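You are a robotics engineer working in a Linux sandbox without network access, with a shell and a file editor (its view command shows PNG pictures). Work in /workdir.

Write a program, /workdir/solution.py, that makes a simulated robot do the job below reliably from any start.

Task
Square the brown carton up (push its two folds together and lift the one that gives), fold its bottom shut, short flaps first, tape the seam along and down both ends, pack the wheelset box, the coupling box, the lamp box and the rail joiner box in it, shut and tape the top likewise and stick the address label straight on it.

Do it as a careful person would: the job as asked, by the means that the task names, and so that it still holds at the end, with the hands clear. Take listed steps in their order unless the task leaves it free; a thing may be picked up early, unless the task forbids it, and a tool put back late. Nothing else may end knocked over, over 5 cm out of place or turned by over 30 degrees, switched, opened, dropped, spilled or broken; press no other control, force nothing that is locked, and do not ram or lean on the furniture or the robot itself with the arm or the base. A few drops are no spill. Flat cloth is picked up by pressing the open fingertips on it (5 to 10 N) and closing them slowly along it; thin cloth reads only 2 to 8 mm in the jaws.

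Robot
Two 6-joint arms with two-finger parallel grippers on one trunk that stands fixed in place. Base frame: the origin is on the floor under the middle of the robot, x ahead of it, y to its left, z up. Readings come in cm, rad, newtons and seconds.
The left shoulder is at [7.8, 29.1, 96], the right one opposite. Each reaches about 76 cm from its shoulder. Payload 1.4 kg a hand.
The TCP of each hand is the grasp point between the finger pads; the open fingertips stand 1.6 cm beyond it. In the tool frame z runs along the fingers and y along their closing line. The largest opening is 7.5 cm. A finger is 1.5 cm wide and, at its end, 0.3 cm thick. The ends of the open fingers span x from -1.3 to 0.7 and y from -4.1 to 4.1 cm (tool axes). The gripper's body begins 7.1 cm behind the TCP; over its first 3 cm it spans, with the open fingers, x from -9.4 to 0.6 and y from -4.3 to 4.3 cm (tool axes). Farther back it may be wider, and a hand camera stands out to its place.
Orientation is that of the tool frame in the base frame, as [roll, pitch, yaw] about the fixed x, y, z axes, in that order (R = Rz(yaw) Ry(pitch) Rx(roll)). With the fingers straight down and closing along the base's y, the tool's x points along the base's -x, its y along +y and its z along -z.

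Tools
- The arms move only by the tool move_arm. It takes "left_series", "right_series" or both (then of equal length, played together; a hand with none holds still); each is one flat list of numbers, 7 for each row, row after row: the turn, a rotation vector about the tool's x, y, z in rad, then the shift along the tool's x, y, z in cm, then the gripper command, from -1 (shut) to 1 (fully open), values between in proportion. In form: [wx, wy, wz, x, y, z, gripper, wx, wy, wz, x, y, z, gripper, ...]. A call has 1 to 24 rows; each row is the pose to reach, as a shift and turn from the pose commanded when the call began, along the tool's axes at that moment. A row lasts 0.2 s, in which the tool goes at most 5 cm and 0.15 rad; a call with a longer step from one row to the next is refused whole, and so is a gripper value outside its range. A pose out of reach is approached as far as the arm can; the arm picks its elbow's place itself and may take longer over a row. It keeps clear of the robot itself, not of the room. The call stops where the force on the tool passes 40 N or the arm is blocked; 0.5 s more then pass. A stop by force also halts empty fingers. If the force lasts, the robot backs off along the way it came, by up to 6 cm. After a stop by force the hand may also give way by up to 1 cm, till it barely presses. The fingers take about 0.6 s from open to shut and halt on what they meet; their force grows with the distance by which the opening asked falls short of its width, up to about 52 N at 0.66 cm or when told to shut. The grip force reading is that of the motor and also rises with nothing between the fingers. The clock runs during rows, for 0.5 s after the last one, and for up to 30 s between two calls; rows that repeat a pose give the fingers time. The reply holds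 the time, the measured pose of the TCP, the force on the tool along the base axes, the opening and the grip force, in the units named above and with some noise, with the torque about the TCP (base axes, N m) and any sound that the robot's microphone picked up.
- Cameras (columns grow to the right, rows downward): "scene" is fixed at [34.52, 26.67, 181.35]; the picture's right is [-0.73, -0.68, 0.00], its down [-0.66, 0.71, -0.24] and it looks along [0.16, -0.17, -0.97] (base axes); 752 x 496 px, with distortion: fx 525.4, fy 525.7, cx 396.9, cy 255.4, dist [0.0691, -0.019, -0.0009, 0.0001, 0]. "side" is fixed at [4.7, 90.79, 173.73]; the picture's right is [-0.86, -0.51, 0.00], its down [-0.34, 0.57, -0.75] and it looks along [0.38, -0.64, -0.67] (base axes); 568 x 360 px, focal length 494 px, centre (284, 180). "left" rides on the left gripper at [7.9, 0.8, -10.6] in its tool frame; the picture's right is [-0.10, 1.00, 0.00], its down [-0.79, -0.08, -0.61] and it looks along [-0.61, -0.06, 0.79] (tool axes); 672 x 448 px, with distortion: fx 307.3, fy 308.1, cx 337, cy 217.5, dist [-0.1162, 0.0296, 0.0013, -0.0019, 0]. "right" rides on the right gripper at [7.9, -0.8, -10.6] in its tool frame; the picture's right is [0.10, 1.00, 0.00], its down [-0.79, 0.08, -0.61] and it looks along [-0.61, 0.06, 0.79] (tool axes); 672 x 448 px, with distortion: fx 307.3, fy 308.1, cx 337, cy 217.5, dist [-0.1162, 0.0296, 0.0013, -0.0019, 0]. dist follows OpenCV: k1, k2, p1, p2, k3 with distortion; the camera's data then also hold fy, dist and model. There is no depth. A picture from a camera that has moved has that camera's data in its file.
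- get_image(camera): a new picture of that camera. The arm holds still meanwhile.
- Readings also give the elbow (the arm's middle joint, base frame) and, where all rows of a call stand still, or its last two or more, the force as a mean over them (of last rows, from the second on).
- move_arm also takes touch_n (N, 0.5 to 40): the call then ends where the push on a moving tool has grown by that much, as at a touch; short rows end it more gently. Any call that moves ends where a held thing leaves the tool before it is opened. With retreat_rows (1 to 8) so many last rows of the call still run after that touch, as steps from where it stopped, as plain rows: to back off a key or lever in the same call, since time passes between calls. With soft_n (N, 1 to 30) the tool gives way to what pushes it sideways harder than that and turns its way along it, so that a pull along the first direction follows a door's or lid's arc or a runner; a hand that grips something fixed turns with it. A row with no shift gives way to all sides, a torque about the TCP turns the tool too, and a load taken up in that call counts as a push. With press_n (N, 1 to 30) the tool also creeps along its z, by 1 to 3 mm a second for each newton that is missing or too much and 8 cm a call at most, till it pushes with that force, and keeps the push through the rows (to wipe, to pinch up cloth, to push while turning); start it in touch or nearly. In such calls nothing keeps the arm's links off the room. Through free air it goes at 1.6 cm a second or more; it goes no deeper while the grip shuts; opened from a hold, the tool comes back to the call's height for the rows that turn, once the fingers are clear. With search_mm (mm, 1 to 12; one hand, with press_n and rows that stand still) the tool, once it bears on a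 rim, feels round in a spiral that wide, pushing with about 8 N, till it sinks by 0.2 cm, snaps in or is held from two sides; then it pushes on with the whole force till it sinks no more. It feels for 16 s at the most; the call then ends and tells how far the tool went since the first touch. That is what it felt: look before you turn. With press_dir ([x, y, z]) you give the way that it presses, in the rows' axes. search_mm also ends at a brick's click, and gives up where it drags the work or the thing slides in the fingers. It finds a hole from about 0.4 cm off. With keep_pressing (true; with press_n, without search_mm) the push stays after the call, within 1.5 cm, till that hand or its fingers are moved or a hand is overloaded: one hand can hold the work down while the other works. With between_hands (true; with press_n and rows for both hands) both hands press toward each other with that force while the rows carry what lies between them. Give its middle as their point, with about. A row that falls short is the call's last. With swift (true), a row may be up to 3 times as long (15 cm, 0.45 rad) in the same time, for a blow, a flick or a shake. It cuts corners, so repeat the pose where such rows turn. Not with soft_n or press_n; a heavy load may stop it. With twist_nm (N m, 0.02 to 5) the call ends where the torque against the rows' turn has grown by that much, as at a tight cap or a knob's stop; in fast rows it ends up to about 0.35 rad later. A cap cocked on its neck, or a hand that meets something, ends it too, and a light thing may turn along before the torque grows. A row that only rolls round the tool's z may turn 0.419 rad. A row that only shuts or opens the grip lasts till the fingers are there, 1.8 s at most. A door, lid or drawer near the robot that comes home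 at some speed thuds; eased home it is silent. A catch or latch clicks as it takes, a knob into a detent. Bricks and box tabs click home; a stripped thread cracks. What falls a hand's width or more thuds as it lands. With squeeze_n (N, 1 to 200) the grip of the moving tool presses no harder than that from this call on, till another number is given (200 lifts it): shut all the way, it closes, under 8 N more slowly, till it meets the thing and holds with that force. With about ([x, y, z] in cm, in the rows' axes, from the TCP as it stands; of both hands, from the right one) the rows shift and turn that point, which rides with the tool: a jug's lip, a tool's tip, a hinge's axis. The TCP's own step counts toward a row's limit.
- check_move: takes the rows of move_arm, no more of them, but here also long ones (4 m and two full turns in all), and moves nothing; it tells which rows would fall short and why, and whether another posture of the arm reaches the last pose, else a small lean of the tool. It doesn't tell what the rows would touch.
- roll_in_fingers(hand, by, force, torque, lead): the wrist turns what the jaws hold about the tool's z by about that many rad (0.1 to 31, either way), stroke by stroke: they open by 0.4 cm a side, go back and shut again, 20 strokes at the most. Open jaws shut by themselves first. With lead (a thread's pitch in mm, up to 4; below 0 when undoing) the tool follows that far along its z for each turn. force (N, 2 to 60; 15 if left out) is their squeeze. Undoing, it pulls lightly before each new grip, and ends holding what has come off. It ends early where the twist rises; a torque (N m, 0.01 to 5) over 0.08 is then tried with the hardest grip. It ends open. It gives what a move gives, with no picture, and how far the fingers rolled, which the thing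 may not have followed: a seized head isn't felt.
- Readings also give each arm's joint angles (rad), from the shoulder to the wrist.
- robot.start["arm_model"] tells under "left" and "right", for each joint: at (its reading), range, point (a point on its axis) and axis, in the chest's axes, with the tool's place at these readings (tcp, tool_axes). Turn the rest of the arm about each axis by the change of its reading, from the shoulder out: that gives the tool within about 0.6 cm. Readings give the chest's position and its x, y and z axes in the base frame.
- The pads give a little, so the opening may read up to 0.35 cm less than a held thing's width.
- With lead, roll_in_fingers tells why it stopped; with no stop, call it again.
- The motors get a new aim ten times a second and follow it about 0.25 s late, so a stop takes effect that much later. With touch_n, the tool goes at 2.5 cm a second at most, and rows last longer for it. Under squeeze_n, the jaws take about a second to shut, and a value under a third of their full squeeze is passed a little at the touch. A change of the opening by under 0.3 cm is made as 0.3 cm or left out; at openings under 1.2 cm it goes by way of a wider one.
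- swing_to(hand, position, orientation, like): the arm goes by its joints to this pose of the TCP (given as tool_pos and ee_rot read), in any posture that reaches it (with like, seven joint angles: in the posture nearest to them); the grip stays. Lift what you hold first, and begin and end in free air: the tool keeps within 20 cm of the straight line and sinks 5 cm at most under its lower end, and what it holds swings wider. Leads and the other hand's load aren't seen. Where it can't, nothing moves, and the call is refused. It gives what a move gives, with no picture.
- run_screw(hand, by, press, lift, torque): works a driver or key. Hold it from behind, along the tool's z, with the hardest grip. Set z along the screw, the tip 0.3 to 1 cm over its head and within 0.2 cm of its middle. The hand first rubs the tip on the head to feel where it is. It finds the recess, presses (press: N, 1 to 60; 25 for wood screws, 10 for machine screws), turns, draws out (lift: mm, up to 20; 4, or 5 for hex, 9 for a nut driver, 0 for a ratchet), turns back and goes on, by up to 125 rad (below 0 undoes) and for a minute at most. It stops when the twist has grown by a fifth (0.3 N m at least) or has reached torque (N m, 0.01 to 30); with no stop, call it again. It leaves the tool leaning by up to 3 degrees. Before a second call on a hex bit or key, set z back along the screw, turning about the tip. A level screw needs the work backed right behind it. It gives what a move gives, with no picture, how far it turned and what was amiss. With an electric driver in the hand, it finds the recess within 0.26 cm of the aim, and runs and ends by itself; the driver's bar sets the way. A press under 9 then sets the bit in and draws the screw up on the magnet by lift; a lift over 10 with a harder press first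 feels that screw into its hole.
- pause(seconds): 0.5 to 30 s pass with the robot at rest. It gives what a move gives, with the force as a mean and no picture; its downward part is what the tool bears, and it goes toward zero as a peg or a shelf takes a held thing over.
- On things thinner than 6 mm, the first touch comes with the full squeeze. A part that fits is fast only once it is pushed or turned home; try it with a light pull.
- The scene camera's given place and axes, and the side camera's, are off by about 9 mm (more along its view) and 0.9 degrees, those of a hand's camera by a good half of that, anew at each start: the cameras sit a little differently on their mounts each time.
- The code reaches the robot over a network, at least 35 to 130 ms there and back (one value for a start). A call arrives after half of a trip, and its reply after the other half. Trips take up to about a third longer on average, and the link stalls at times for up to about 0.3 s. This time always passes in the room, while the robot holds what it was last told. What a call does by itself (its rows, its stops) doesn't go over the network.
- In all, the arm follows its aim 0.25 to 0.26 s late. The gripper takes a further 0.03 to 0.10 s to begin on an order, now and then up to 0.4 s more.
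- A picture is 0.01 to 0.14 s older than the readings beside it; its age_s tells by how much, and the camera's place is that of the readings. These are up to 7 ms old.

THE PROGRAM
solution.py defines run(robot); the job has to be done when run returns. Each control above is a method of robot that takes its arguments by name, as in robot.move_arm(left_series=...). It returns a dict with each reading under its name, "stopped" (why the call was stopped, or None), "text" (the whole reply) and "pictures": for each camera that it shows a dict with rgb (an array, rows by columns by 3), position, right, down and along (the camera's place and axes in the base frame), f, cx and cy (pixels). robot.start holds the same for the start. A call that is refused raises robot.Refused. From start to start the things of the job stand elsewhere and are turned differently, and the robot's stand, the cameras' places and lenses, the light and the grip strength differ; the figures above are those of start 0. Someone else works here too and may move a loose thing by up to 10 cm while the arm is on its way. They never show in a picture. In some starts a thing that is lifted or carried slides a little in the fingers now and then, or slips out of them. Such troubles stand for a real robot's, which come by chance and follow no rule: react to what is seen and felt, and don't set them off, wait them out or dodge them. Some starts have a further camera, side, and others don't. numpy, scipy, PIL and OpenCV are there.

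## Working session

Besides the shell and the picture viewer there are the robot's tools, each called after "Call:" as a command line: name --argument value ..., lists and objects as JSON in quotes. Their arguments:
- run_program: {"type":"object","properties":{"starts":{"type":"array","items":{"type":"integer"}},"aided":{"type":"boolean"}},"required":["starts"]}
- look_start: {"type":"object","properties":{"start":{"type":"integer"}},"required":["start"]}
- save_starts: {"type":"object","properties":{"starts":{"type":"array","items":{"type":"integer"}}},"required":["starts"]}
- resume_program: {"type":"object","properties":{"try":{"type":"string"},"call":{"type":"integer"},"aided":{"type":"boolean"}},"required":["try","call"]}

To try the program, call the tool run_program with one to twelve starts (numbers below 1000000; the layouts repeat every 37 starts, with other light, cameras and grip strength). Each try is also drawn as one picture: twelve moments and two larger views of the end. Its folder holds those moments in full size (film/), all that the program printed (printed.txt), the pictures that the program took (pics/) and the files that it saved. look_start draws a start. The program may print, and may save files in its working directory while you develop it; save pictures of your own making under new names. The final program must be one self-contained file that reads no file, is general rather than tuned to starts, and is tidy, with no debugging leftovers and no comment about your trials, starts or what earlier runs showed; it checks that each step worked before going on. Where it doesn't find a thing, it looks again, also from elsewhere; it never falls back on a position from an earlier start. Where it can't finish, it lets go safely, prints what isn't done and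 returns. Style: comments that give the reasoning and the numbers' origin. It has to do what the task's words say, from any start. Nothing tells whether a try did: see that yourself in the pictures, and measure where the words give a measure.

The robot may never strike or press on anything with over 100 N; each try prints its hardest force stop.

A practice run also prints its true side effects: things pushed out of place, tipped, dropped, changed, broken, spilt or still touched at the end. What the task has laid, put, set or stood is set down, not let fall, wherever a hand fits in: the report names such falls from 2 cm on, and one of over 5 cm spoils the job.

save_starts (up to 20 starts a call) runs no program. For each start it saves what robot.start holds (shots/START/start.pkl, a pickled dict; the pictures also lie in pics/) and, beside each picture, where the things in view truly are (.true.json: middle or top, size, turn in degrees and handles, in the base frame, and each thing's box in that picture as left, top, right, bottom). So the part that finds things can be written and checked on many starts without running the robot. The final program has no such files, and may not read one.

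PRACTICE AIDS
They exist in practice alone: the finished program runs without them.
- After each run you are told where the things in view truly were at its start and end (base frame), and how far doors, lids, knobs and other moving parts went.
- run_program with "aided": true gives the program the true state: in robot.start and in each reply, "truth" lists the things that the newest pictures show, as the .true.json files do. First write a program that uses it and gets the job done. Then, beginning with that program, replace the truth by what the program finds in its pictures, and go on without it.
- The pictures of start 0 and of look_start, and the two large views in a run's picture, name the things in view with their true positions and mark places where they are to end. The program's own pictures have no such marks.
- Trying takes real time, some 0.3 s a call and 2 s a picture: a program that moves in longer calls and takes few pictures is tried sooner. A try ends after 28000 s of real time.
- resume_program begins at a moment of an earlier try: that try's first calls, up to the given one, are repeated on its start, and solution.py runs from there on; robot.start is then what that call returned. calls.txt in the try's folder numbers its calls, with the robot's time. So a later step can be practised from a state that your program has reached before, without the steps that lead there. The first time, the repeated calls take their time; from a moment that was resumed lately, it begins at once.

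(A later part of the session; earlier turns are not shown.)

```bash
cd /workdir && ls runs/098_start94 && cat runs/098_start94/printed.txt | head -50 && grep -n "" runs/098_start94/log.txt | head -120
```

```text
calls.txt
film
film.png
log.txt
look_003.pkl
look_006.pkl
look_009.pkl
look_012.pkl
look_015.pkl
look_016.pkl
look_019.pkl
look_020.pkl
look_023.pkl
look_024.pkl
look_027.pkl
look_028.pkl
look_033.pkl
look_042.pkl
look_046.pkl
look_049.pkl
look_075.pkl
look_080.pkl
look_096.pkl
look_100.pkl
look_106.pkl
look_109.pkl
look_115.pkl
look_118.pkl
look_125.pkl
look_129.pkl
look_140.pkl
look_143.pkl
look_158.pkl
look_160.pkl
look_171.pkl
look_174.pkl
look_178.pkl
look_179.pkl
look_181.pkl
look_183.pkl
look_185.pkl
look_205.pkl
look_207.pkl
look_214.pkl
look_217.pkl
look_249.pkl
look_250.pkl
look_254.pkl
look_267.pkl
look_270.pkl
look_283.pkl
look_286.pkl
look_299.pkl
look_302.pkl
look_313.pkl
look_314.pkl
look_317.pkl
look_322.pkl
look_332.pkl
look_334.pkl
look_337.pkl
look_348.pkl
look_351.pkl
look_356.pkl
look_365.pkl
look_367.pkl
look_370.pkl
look_383.pkl
look_386.pkl
look_391.pkl
look_402.pkl
look_404.pkl
look_407.pkl
look_420.pkl
look_423.pkl
look_428.pkl
look_439.pkl
look_441.pkl
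look_445.pkl
look_456.pkl
look_459.pkl
look_465.pkl
look_468.pkl
look_474.pkl
look_477.pkl
look_484.pkl
look_488.pkl
look_503.pkl
look_505.pkl
look_516.pkl
look_519.pkl
look_523.pkl
look_524.pkl
look_526.pkl
look_528.pkl
look_530.pkl
look_550.pkl
look_552.pkl
look_559.pkl
look_562.pkl
look_591.pkl
look_594.pkl
look_602.pkl
look_607.pkl
look_609.pkl
look_622.pkl
look_641.pkl
look_642.pkl
pics
printed.txt
solution.py
trace.pkl
[6] the tape wasn't cut.
[8] a move was stopped: stopped in row 4 (left hand): the held thing left the tool; .
[16] ## label 609 (([-0. , -0.1]), (-1.2)) true (([0.1, 0. , 0.5]), 0.9, 3)
[16] ## label 642 (([-0. , -0.1]), (1.2)) true (([-0.1, -0. , -0.1]), 1.1, 0)
[16] end call 642 t 1400.1 real 1586 s
1:[0] call 0 t0 find the things
2:    board [ 56.3 -27.2] -3 err [-0.4  1.1]
3:    label [ 67.6 -27.9] -3 err [-0.1  0.9]
4:    wheelset box [ 45.7 -21.6] -4 err [-0.3  1.3]
5:    coupling box [ 45.  -31.3] -1 err [-0.4  1. ]
6:    lamp box [ 56.2 -22.4] -5 err [-0.1  1. ]
7:    rail joiner box [ 55.2 -31.9] -5 err [-0.3  0.9]
8:    gun [41.9 35.8] 4 err [0.1 2. ]
9:   calibrated: things off [ 0.  -0.1] sd [0.1 0.1] zeros [ 0  0  0 -2  0 -3] [ 0  0  0 -1  0  0]
10:[1] call 31 t71 lay the tape gun ready
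11:[2] call 39 t86 square the carton up
12:    flat carton [51.1 19.2] -5 err [-0.  -0.2]
13:    75 true [51.3 20.8 87.6] -5 s-0 n0 f0 l0 rnan tilt 0 | err [ 0.1 -0.1] -0 s+0
14:[3] call 76 t178 stand the carton bottom up
15:    96 true [44.6 13.9 91.9] -7 s1 n0 fnan l0 rnan tilt 0 | err [ 0.1 -0. ] 0 s-1
16:[4] call 97 t233 fold the short flaps of the bottom
17:    106 true [44.6 13.7 91.9] -8 s1 n0 fnan l47 rnan tilt 0 | err [0.2 0. ] 0 s+1 l+1 r+nan
18:    115 true [44.7 13.9 91.9] -7 s-0 n0 fnan l47 rnan tilt 0 | err [ 0.2 -0. ] -0 s+0 l+1 r+nan
19:    125 true [44.8 14.  91.9] -7 s-1 n0 fnan l78 rnan tilt 0 | err [ 0.1 -0. ] -0 s+1 l-0 r+nan
20:[5] call 126 t325 fold the long flaps of the bottom
21:    140 true [45.2 14.1 91.9] -22 s0 n0 fnan l78 rnan tilt 0 | err [0.1 0. ] -0 s+2
22:    158 true [45.  13.7 91.9] -22 s-1 n0 fnan l84 rnan tilt 0 | err [ 0.2 -0.1] -0 n-2 f+nan
23:    171 true [45.5 13.7 91.9] -23 s-1 n40 fnan l86 rnan tilt 0 | err [ 0.3 -0.2] -0 n-1 f+nan
24:[6] call 172 t432 tape the bottom
25:    gun offset [0.1, 0.2, -0.3] 0.44
26:    gun offset [0.1, 0.2, -0.3] 0.44
27:    gun offset [0.2, 0.2, -0.3] 0.44
28:    gun offset [0.5, 0.4, -0.9] 0.42
29:Once more, since the tape wasn't cut.
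30:   snag at call 238
31:    249 true [44.8 13.3 91.9] -19 s-0 n90 fnan l90 rnan tilt 0 | err [ 0.2 -0. ] -0 s+2 n-0 f+nan l+0 r+nan
32:    250 true [44.8 13.3 91.9] -19 s-0 n90 fnan l90 rnan tilt 0 | err [ 0.2 -0. ] -0
33:[7] call 251 t580 turn the carton over
34:    267 true [44.6 25.2 87.6] -14 s0 n1 f1 l-0 r0 tilt 0 | err [0.1 0. ] -1
35:    283 true [44.5 25.1 84.7] -12 s0 n1 f1 l0 rnan tilt 0 | err [ 0.1 -0. ] -0
36:[8] call 284 t650 pack the wheelset box
37:    wheelset box [40.4  3.1] 40 err [ 0.1 -0. ]
38:   !! 306 ['stopped in row 4 (left hand): the held thing left the tool; the commanded pose is now the measured one']
39:Once more, since a move was stopped: stopped in row 4 (left hand): the held thing left the tool; .
40:   snag at call 306
41:    313 true [44.5 25.1 84.7] -12 s0 n1 f1 l0 rnan tilt 0 | err [ 0.2 -0.1] -0 s-0 n-1 f+1 l-2 r+nan
42:    wheelset box [42.7  2.9] 41 err [ 0.1 -0.1]
43:   find_box wheelset box calls 1 err [ 0.1 -0.1]
44:    wheelset box [48.7 28.9] 79 err [-0.1  0. ]
45:   find_box wheelset box calls 2 err [-0.1  0. ]
46:    334 true [44.5 25.1 84.7] -12 s0 n1 f1 l0 rnan tilt 0 | err [ 0.2 -0.1] -0
47:[9] call 335 t751 pack the coupling box
48:    coupling box [40.3  0.1] 38 err [-0.1 -0.1]
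49:    coupling box [46.6 19.2] 82 err [ 0.  -0.2]
50:   find_box coupling box calls 2 err [ 0.  -0.2]
51:    367 true [44.5 25.1 84.7] -12 s0 n1 f1 l0 rnan tilt 0 | err [ 0.2 -0.1] -0
52:[10] call 368 t814 pack the lamp box
53:    lamp box [40.3  2.9] 38 err [-0.  -0.1]
54:    lamp box [43.2 30.2] 75 err [-0.2 -0. ]
55:   find_box lamp box calls 2 err [-0.2 -0. ]
56:    404 true [44.4 25.1 84.7] -12 s0 n1 f1 l0 rnan tilt 0 | err [ 0.2 -0. ] 0
57:[11] call 405 t883 pack the rail joiner box
58:    rail joiner box [40.5  0.1] 56 err [ 0. -0.]
59:    rail joiner box [41.3 20.5] 78 err [-0.1  0.2]
60:   find_box rail joiner box calls 2 err [-0.1  0.2]
61:    441 true [44.4 25.1 84.7] -12 s0 n1 f1 l0 rnan tilt 0 | err [ 0.2 -0. ] 0
62:[12] call 442 t950 fold the short flaps of the top
63:    456 true [45.  14.2 84.7] -21 s0 n1 fnan l0 rnan tilt 0 | err [ 0.1 -0.1] -0
64:    465 true [45.  14.2 84.7] -22 s0 n1 fnan l47 rnan tilt 0 | err [ 0.1 -0.2] 0 s-0 l+1 r+nan
65:    474 true [45.  14.2 84.7] -21 s0 n1 fnan l47 rnan tilt 0 | err [ 0.2 -0.1] 0 s-0 l+1 r+nan
66:    484 true [45.  14.2 84.7] -21 s0 n1 fnan l75 rnan tilt 0 | err [ 0.2 -0.2] -0 s-0 l-2 r+nan
67:[13] call 485 t1070 fold the long flaps of the top
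68:    503 true [45.3 14.3 84.7] -22 s0 n1 fnan l86 rnan tilt 0 | err [ 0.3 -0.2] 0 n-3 f+nan
69:    516 true [46.3 14.  84.7] -22 s0 n40 fnan l86 rnan tilt 0 | err [ 0.2 -0.2] -0 n+0 f+nan
70:[14] call 517 t1146 tape the top
71:    gun offset [0.4, 0.2, -0.3] 0.43
72:    gun offset [0.4, 0.1, -0.3] 0.43
73:    gun offset [0.6, 0.2, -0.1] 0.43
74:    gun offset [0.5, 0.2, -0.2] 0.43
75:    591 true [46.3 13.9 84.7] -22 s0 n90 fnan l90 rnan tilt 0 | err [ 0.2 -0.2] 0
76:[15] call 592 t1284 put the tape gun back
77:[16] call 600 t1300 stick the label on
78:## label 609 (array([-0. , -0.1]), np.float64(-1.2)) true (array([0.1, 0. , 0.5]), 0.9, 3)
79:    641 true [46.3 13.9 84.7] -22 s0 n90 fnan l90 rnan tilt 0 | err [ 0.2 -0.2] 0
80:## label 642 (array([-0. , -0.1]), np.float64(1.2)) true (array([-0.1, -0. , -0.1]), 1.1, 0)
81:end call 642 t 1400.1 real 1586 s
```

```bash
cd /workdir && sed -n 1,480p src/f_job.py
```

```text
# ---------------------------------------------------------------------------------------
# The job
# ---------------------------------------------------------------------------------------

# A thing that lies about: its looks, the least score of a true match, and the middle and
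# size of the room it takes. The scores lie between those of true and of false matches.
Thing = namedtuple("Thing", "shape score middle size")
THINGS = {
    "board": Thing(board_shape(), 0.4, (0, 0, -BOARD[2] / 2), BOARD),
    "label": Thing(label_shape(True), 0.7, (1.4, 0, -3.75), (14.2, 12, 7.5)),
    "gun": Thing(gun_shape(), 0.45, (9.3, 1.75, 2.9), (30.7, 12.5, 5.8)),
    "flat carton": Thing(flat_shape(), 0.66, (0, -HALF_X, 0.6), (2 * OPEN, 2 * (HALF_X + HALF_Y), 1.2)),
}
STRAYED_SCORE = 0.48   # for a box anywhere and on any face, where chance fits better
CARTON_SCORE = 0.22
GUN_EVIDENCE = 12
TRIES = 7


def sliding_grasp(tilt, gun, up=0):
    return Goal(gun.at(0, 0, 1 + up), aim(gun.yaw, tilt))


def working_grasp(gun, up=0):
    """4 cm ahead of the handle's middle, with the tool's x toward the gun's nose: only so
    can the wrist roll it through the whole stroke."""
    return Goal(gun.at(4, 0, 0.5 + up), aim(gun.yaw, 0, 180))


WORKING_GRIP = Pose(*working_grasp(Place(NOTHING, 0))[:2])
STRETCHES = "right end", "seam", "left end"

# The carton is worked on with its right end turned toward the right arm, which can then
# reach round to the far flap while the left hand brings the gun from the near side.
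WORK_YAW = -22
PACKING_LEAN = 17   # lifts the hand's camera over the short flap
# Where each box goes in the carton: the left or right end, and the x of the far or near row.
SLOTS = dict(zip(BOXES, ((1, 3.1), (-1, 3.1), (1, -2.2), (-1, -2.2))))

# From these two poses the left hand's camera sees the bench beside and behind the carton.
SCANNING = Goal(vec(29, 43, 106), aim(24, 29), gap=WIDE), Goal(vec(33, 55, 107), aim(-2, 34, -50), gap=WIDE)

# For calibrating, left hand and right. The fingertips are shown to the scene camera flat
# side up, over the middle of the work: x, y and azimuth. The hands' cameras look down on
# the things with their wrists rolled all ways: x, y, z, azimuth, tilt and roll.
SHOWING = (((52, 22, -35), (48, -10, 45)), ((52, 18, -50), (50, 2, 80)), ((42, 20, -30), (42, 4, 60)))
LOOKING = (((44, 24, 96, -17, 13, 100), (43, -9, 97, 42, 28, -100)),
           ((42, 18, 95, 5, 18, 0), (36, -15, 96, 30, 14, 0)),
           ((47, 22, 93, 12, 14, -100), (43, -14, 95, 13, 38, 100)),
           ((51, 25, 95, 18, 14, -140), (45, -4, 94, -23, 30, 140)))


class Job:
    def __init__(self, robot):
        self.robot = robot
        self.rig = Rig(robot)
        self.left, self.right = self.rig.hands
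        self.places = {}
        self.carton = None
        self.gun_home = None   # where the gun lay at first
        self.gun_park = None   # where it lies ready
        self.gun_grip = None   # the hand's pose in its axes
        self.first_offset = None   # where the hand's camera saw it when it was taken
        self.errors = None     # of the cameras and arms, once they are calibrated
        self.sizes = {name: size for name, (_, size) in BOXES.items()}   # as they lie
        self.attitudes = []    # how else the carton may be lying if a turn goes wrong
        self.way_out = []      # takes the left hand out of the carton
        self.lost = set()      # things whose places are in doubt
        self.label_grip = None
        self.label_laid = False

    def steps(self):
        """What is to be done, in order."""
        close = (("fold the short flaps of the {}", self.fold_short_flaps),
                 ("fold the long flaps of the {}", self.fold_long_flaps),
                 ("tape the {}", self.tape))
        return [("find the things", self.survey),
                ("lay the tape gun ready", self.park_gun),
                ("square the carton up", self.square),
                ("stand the carton bottom up", self.stand_up),
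                *[(name.format("bottom"), step) for name, step in close],
                ("turn the carton over", self.turn_over),
                *[("pack the " + name, partial(self.pack, name)) for name in BOXES],
                *[(name.format("top"), step) for name, step in close],
                ("put the tape gun back", self.return_gun),
                ("stick the label on", self.stick_label)]

    def attempt(self, step):
        """Every step starts from what it finds, so after a snag it can simply be run again."""
        for tries in range(TRIES):
            try:
                if tries:
                    self.clear_hands()
                    self.take_stock()
                return step()
            except (Snag, self.robot.Refused) as snag:
                if tries == TRIES - 1:
                    raise Snag(str(snag)) from snag
                print(f"Once more, since {snag}.")

    def clear_hands(self):
        """Lets go of the carton, backs away from it and puts down what is carried."""
        rig, eased = self.rig, {}
        for hand in rig.hands:
            on_card = not hand.holds and hand.gap == 0 and hand.width > 0.12
            eased[hand] = [Goal(hand.p, hand.R, gap=hand.width + 1.5 if on_card else hand.gap)] * 3
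        rig.send(eased)
        for hand in rig.hands:
            name = hand.holds
            if name not in (None, "label") and hand.width < 1:
                # A box that has slipped out is looked for under the hand.
                below = vec(*hand.p[:2], self.ground(hand.p))
                self.note(name, self.places[name]._replace(p=below) if name in BOXES else self.places[name])
                self.lost.add(name)
                hand.let_go()
        way_out, self.way_out = self.way_out, []
        above = [goal for goal in way_out if goal.p[2] > self.left.p[2]]
        if above:
            rig.go(self.left, *above)
        for hand in rig.hands:
            # The best of some short ways: back along the fingers, up, or out to either side.
            ways = [Goal(hand.p + 4 * way + 2 * Z, hand.R) for way in (-hand.R[:, 2], Z, Y, -Y, -X)]
            ways = [goal for goal in ways if hand.joints_for(goal)[1] > 0] + [Goal(hand.p, hand.R)]
            rig.go(hand, max(ways, key=lambda goal: rig.ease(hand, [goal])), step=1)
            hand.recover_command()
        if self.left.holds == "gun":
            self.lay_gun_down()

    def take_stock(self):
        self.rest()
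        for hand in self.rig.hands:
            hand.recover_command()
        if self.carton:
            self.see_carton("shear", "near", "far", "left", "right")
        if "gun" in self.lost:
            self.fetch_gun()

    def give_up(self):
        for wind_down in (self.clear_hands, self.put_boxes_down, self.rest):
            try:
                wind_down()
            except (Snag, self.robot.Refused) as snag:
                print(f"While letting go: {snag}.")

    # -- Looking ------------------------------------------------------------------------

    def look(self, camera="scene"):
        picture = self.robot.get_image(camera=camera)["pictures"][camera]
        view = View(picture, self.left.covers() + self.right.covers(), 1 if camera == "scene" else 2)
        if self.errors is None:
            return view
        if camera == "scene":
            return view.moved(self.errors[camera])
        hand = self.left if camera == "left" else self.right
        return hand.arm.carry(view, hand.joints, self.errors[camera, "camera"])

    def rest(self, *hands):
        """Takes the hands out of the view: out to the sides, or with a load to its refuge."""
        goals = {hand: hand.refuge if hand.holds else Goal(vec(29, 55 * hand.side, 100), aim(47 * hand.side, 30))
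                 for hand in hands or self.rig.hands}
        goals = {hand: goal for hand, goal in goals.items() if goal and length(goal.p - hand.p) > 3}
        if goals:
            self.rig.travel(goals)

    def note(self, name, place):
        self.places[name] = place
        self.rig.obstacles[name] = [block(place, self.thing(name).middle, self.thing(name).size)]

    def thing(self, name):
        if name in BOXES:
            return Thing(box_shape(name, self.sizes[name]), 0.42, (0, 0, self.sizes[name][2] / 2), self.sizes[name])
        return THINGS[name]

    def note_carton(self, carton):
        self.carton = carton.grounded()
        self.rig.obstacles["carton"] = [self.carton.block()]

    def spot(self, view, name, guesses, reach, swing):
        """Notes the thing's place if the view shows it near one of the guesses."""
        strayed = name in BOXES and name in self.places
        if strayed:
            # Glare can wash a box's colour out, and then another box would fit as well.
            view.covers += [block(self.places[other], (0, 0, size[2] / 2), vec(*size) + 0.8)
                            for other, size in self.sizes.items() if other != name]
        thing = self.thing(name)
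        place, score = max((view.find(thing.shape, guess, reach, swing) for guess in guesses), key=lambda fit: fit[1])
        found = score > thing.score
        if strayed:
            # A box that may have fallen can lie on any face, and on the board or beside it.
            place = place._replace(p=vec(*place.p[:2], self.ground(place.p)))
            long, wide, high = BOXES[name][1]
            fits = [(*view.find(box_shape(name, size), place, 2, 90), size, bonus) for size, bonus in (
                ((long, wide, high), 0.05), ((long, high, wide), 0), ((wide, high, long), 0))]
            place, score, size, _ = max(fits, key=lambda fit: fit[1] + fit[3])
            found = score > STRAYED_SCORE and place.p[0] > self.front - 3
            if found:
                self.sizes[name] = size
        if found:
            self.note(name, place)
        return found

    def ground(self, point):
        """The height of what lies under a point: the carton's floor, the board or the bench."""
        for place, half, height in ((self.carton and self.carton.place, (HALF_X, HALF_Y), 2 * CARD),
                                    (self.places["board"], (BOARD[0] / 2, BOARD[1] / 2), BOARD[2])):
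            if place and (np.abs(place.local(point)[:2]) < half).all():
                return BENCH + height
        return BENCH

    def search(self, name):
        """Finds a thing that is no longer where it was: from above, else from the hands."""
        last = self.places[name]
        reach, swing = (22, 90) if name in BOXES else (12, 45)
        self.rest()
        if self.spot(self.look(), name, [last], reach, swing):
            return
        hand = self.left if last.p[1] > 5 else self.right
        toward = last.p - hand.arm.turret
        for azimuth in bearing(toward) + vec(0, 25, -25):
            goal = self.rig.choose(hand, [Goal(last.p + rz(azimuth) @ vec(-back, 0, 22), aim(azimuth, 16 + back))
                                          for back in (9, 15, 21)], lambda goal: [goal])
            self.rig.travel({hand: goal})
            if self.spot(self.look(hand.name), name, [last], 12, swing):
                return
        raise Snag(f"the {name} is not to be found")

    def reach_for(self, name, goals_of, camera):
        """Travels to goals beside a thing, and makes sure that it hasn't been moved since."""
        for _ in range(3):
            before = self.places[name]
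            self.rig.travel(goals_of(before))
            if self.look(camera).confirms(self.thing(name).shape, before, 0.8 * self.thing(name).score, 1.2):
                return before
            self.search(name)
            if length(self.places[name].p - before.p) < 1:
                self.rig.travel(goals_of(self.places[name]))
                return self.places[name]
        raise Snag(f"the {name} keeps being elsewhere")

    def see_carton(self, *unknown):
        """Measures the carton's place and the named angles, and tells how it lies."""
        for _ in range(2):
            self.rest()
            view = self.look()
            carton, score = max((guess.fit(view, unknown) for guess in (self.carton, *self.attitudes)),
                                key=lambda fit: view.evidence(fit[0].shape(), fit[0].place))
            if score > CARTON_SCORE * (2 if carton.shape().spots else 1):
                self.attitudes = []
                return self.note_carton(carton)
            unknown = "shear", "near", "far", "left", "right"
        raise Snag("the carton is not to be seen as it should be")

    def approach(self, goals_of):
        """Travels to goals beside the carton, and makes sure that it hasn't been moved."""
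        for _ in range(3):
            before = self.carton.place
            self.rig.travel(goals_of(before))
            if self.look().confirms(self.carton.shape(), before, CARTON_SCORE, 0.8):
                return before
            self.see_carton()
            if not self.carton.place.differs(before, 0.8, 3):
                self.rig.travel(goals_of(self.carton.place))
                return self.carton.place
        raise Snag("the carton keeps being elsewhere")

    def survey(self):
        # Till the things are found, all that is lower than the feeder counts as taken.
        # Behind the work stands the instruction card.
        self.rig.obstacles = {"bench": [Block(vec(100, 0, BENCH - 20), LEVEL, vec(73, 200, 20))],
                              "trunk": [Block(vec(0, 0, 66), LEVEL, vec(15.8, 45, 20)),
                                        *[Block(vec(4, y, 90), LEVEL, vec(8, 4, 12)) for y in (-30, 30)]],
                              "card": [Block(vec(80, 25, 95), LEVEL, vec(15, 27, 15))],
                              "unseen": [Block(vec(65, 0, BENCH), LEVEL, vec(35, 70, 9))]}
        self.places = {}
        self.rest()
        view = self.look()
        found = self.spot(view, "board", [Place(vec(57, -18, BENCH + BOARD[2]), 0)], (12, 16), 35)
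        if found:
            board = self.places["board"]
            ends = [Place(board.at(11 * end, 0, LABEL_Z - board.p[2]), board.yaw + 90 - 90 * end)
                    for end in (1, -1)]
            found = (self.spot(view, "label", ends, 6, 15)
                     and all(self.spot(view, name, [board], (20, 10), 30) for name in BOXES))
        if not (found and self.spot(view, "flat carton", [Place(vec(48, 20, BENCH), 0)], (10, 18), 35)):
            raise Snag("not everything is in view")
        guess = Place(vec(42, 42, BENCH), 0)
        self.spot(view, "gun", [guess], (10, 18), 35)
        if self.errors is None:
            self.calibrate(view)
        if "gun" not in self.places:
            self.places["gun"] = guess
            self.search("gun")
        del self.rig.obstacles["unseen"]
        board = self.places["board"]
        corners = np.array([board.at(x * BOARD[0] / 2, y * BOARD[1] / 2, 0) for x in (-1, 1) for y in (-1, 1)])
        # There is bench at least as near as the board and the gun's butt, which lie on it.
        self.front = min(corners[:, 0].min(), self.places["gun"].at(-6.5, 0, 0)[0])
        self.board_edge = corners[:, 1].max()
        self.rig.obstacles["card"] = [Block(vec(max(self.front + 48, 80), 25, 95), LEVEL, vec(15, 27, 15))]

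    def calibrate(self, scene):
        hands = self.rig.hands
        things = {name: (self.thing(name).shape, place) for name, place in self.places.items()}
        calibration = Calibration(hands, things, scene)
        for poses in SHOWING:
            self.rig.travel({hand: Goal(vec(x, y, 93), aim(azimuth, 68, 90 * hand.side), gap=0)
                             for hand, (x, y, azimuth) in zip(hands, poses)})
            view = self.look()
            view.covers = []
            for hand in hands:
                calibration.add_fingertips(view, hand)
        calibration.solve()
        for poses in LOOKING:
            self.rig.travel({hand: Goal(vec(*pose[:3]), aim(*pose[3:]), gap=WIDE) for hand, pose in zip(hands, poses)})
            for hand in hands:
                calibration.add_hand_picture(self.look(hand.name), hand)
        calibration.solve()
        self.errors = calibration.errors
        for hand in hands:
            hand.correct(self.errors[hand.name])
        for name in things:
            self.note(name, calibration.place(name, self.errors))
        self.rest()

    # -- The tape gun ---------------------------------------------------------------------

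    def grasp_gun(self, grasp):
        """Shuts the left hand on the handle; grasp gives its goal for a place of the gun."""
        rig, hand = self.rig, self.left
        if "gun" in self.lost:
            self.fetch_gun()
        self.lost.add("gun")
        gun = self.reach_for("gun", lambda gun: {hand: grasp(gun, 6)._replace(gap=WIDE)}, "left")
        rig.go(hand, grasp(gun))
        rig.grip(hand, 0, squeeze_n=200)
        if not 1.5 < hand.width < 3:   # the handle is 2.2 cm thick
            self.let_gun_go()
            raise Snag("the fingers missed the gun's handle")
        return gun

    def let_gun_go(self):
        self.rig.grip(self.left, WIDE)
        self.rig.shift(self.left, -6 * self.left.goal.R[:, 2], step=2.5)

    def note_gun(self, place):
        self.note("gun", place)
        self.lost.discard("gun")

    def slide_gun(self, target):
        """Slides the gun over the bench. It turns about its handle with its nose far from
        the robot, so it goes outward before it turns to the left, and turns back first."""
        def way(gun):
            return gun, Place(target.p, gun.yaw) if target.yaw > gun.yaw else Place(gun.p, target.yaw), target

        tilt = self.rig.choose(self.left, (0, 8, 16, 24), lambda tilt: [
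            sliding_grasp(tilt, place, up) for place in way(self.places["gun"]) for up in (0, 6)],
            without=("gun", "flat carton"))
        gun = self.grasp_gun(partial(sliding_grasp, tilt))
        self.rig.go(self.left, *[sliding_grasp(tilt, place) for place in way(gun)[1:]], step=2)
        self.let_gun_go()
        self.note_gun(target)

    def park_gun(self):
        """Lays the gun out of the carton's way, nose to the left, where the wrist can
        take it from both sides."""
        first = max(50, self.places["flat carton"].p[1] + 22, self.flat_spot().p[1] + 22)
        spots = [Place(vec(self.front + x, first + y, BENCH), yaw)
                 for y in (0, -2, -4) for x in (9, 7.5, 6) for yaw in (98, 103, 108)]

        def grasps(gun):
            return [grasp(gun, up) for grasp in (partial(sliding_grasp, 0), working_grasp) for up in (0, 6)]

        self.gun_home = self.gun_home or self.places["gun"]
        self.gun_park = self.rig.choose(self.left, spots, grasps, without=("gun", "flat carton"))
        self.slide_gun(self.gun_park)

    def return_gun(self):
        self.slide_gun(self.gun_home)

    def hold_gun(self, grip):
        held, self.gun_grip = grip.inverse(), grip
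        self.left.take("gun", np.column_stack([held.at(GUN_BALLS[:, :3]), GUN_BALLS[:, 3]]), self.left.refuge,
                       (held.at(GUN_MIDDLE), -GUN_WEIGHT * Z))
        self.rig.obstacles.pop("gun", None)

    def take_gun(self):
        hand = self.left
        self.grasp_gun(working_grasp)
        self.hold_gun(WORKING_GRIP)
        self.rig.shift(hand, NOTHING, 6 * Z)
        # The camera's mount accounts for 0.6 cm at the most; the rest is a slip.
        self.first_offset = np.clip(self.gun_offset()[0], -0.6, 0.6)
        self.check_grip()
        hand.refuge = hand.goal

    def gun_offset(self):
        return gun_offset(self.look("left"), Pose(self.left.tip, self.left.R).then(WORKING_GRIP.inverse()))

    def check_grip(self):
        """Makes the roller the hand's working point, wherever the handle has slid to. Across
        the handle the camera is only good for changes, and the gun may have pitched."""
        offset, score = self.gun_offset()
        along, across = offset[0], offset[2] - self.first_offset[2]
        if score > 0.28:
            self.hold_gun(WORKING_GRIP._replace(p=WORKING_GRIP.p - (along, 0, across)))
        if score < 0.28 or abs(along) > 2 or abs(across) > 0.6:
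            raise Snag("the gun has slid in the fingers")
        self.left.work_with(self.gun_grip.inverse().at(ROLLER))

    def gun_rests(self):
        """Poses in which the gun may be let go, the park first, and how much speaks against
        each. Rolled by up to 55 degrees it drops onto its plate, its middle by 2.5 cm. One
        that is upside down has to be stood on edge first."""
        park = self.gun_park
        poses = [(park.p, park.R, -20)]
        for roll, pitch, x, y, yaw in product((0, 25, 45, 55, -25, -45, 85, 100, -85), (0, 15, 35), (11, 16, 21),
                                              (-4, 3, 10), range(-180, 180, 20)):
            R = rz(park.yaw + yaw) @ ry(pitch) @ rx(roll)
            poses.append((vec(self.front + x, park.p[1] + y, 0) - R @ GUN_MIDDLE, R,
                          100 * (abs(roll) > 60) + abs(yaw) / 15))
        p, R, faults = map(np.array, zip(*poses))
        rests = on_bench(Pose(p, R))
        corners = rests.at(GUN_CORNERS)
        free = ((corners[..., 0].min(1) > self.front + 2)
                & (distances(corners, self.rig.blocks(("bench", "gun"))).min((1, 2)) > 5))
        free[0] = True
        # Pointing down, the fingers reach 44 cm.
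        faults += np.maximum(length((rests.at(HANDLE) - self.left.arm.turret)[:, :2]) - 44, 0)
        return rests.pick(free), (faults + 8 * (rests.at(GUN_MIDDLE)[:, 2] - BENCH))[free]

    def rests_in_reach(self, grip, joints, rests, faults):
        """Adds to the faults how tight each rest is for the arm in this grip, and how far
        the arm has to swing from these joint angles."""
        tool = rests.then(grip)
        ease = np.min([self.left.eases(Goal(tool.p + way, tool.R, gap=WIDE), self.rig.blocks(["gun"]))
                       for way in (NOTHING, 4 * Z - 4 * tool.R[..., 2])], 0)
        swing = np.abs(self.left.joints_for(tool)[0] - joints) @ LEVERS
        return faults + np.interp(ease, (0, 0.1, 0.3, 1), (1000, 20, 4, 0)) + 0.15 * swing

    def lay_gun_down(self):
        """At the best rest that there is a way to, or else right where it is."""
        rig, hand = self.rig, self.left
        hand.work_with(NOTHING)
        rests, faults = self.gun_rests()
        faults = self.rests_in_reach(self.gun_grip, hand.joints, rests, faults)
        rest = on_bench(Pose(hand.tip, hand.R).then(self.gun_grip.inverse()))
        for best in np.argsort(faults)[:min((faults < 500).sum(), 12):3]:
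            p, R = rests.pick(best).then(self.gun_grip)
            if rig.try_travel({hand: Goal(p + 5 * Z, R)}):
                rest = rests.pick(best)
                break
        p, R = rest.then(self.gun_grip)
        rig.go(hand, Goal(p + 0.5 * Z, R), step=0.8)
        hand.let_go()
        rig.obstacles["gun"] = gun_blocks(rest)
        rig.go(hand, Goal(p, R))
        self.let_gun_go()
        if length(rest.p - self.gun_park.p) < 0.1:
            self.note_gun(self.gun_park)

    def fetch_gun(self):
        """Brings a gun that has fallen or been moved back to its park. Each round gets it
        nearer, or nearer to lying right side up."""
        shoved_from = NOTHING
        for _ in range(8):
            views = []
            for goal in SCANNING:
                self.rig.travel({self.left: goal})
                views.append(self.look("left"))
            views.append(self.look())
            for view in views:
                view.covers += self.rig.obstacles.get("carton", [])
            gun, evidence = find_gun(views)
            if evidence < GUN_EVIDENCE:
                raise Snag("the gun is not to be found")
            place = Place(vec(*gun.p[:2], BENCH), bearing(gun.R[:, 0]))
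            if gun.R[2, 2] > cos(15) and not place.differs(self.gun_park, 2, 8):
                return self.note_gun(place)
```

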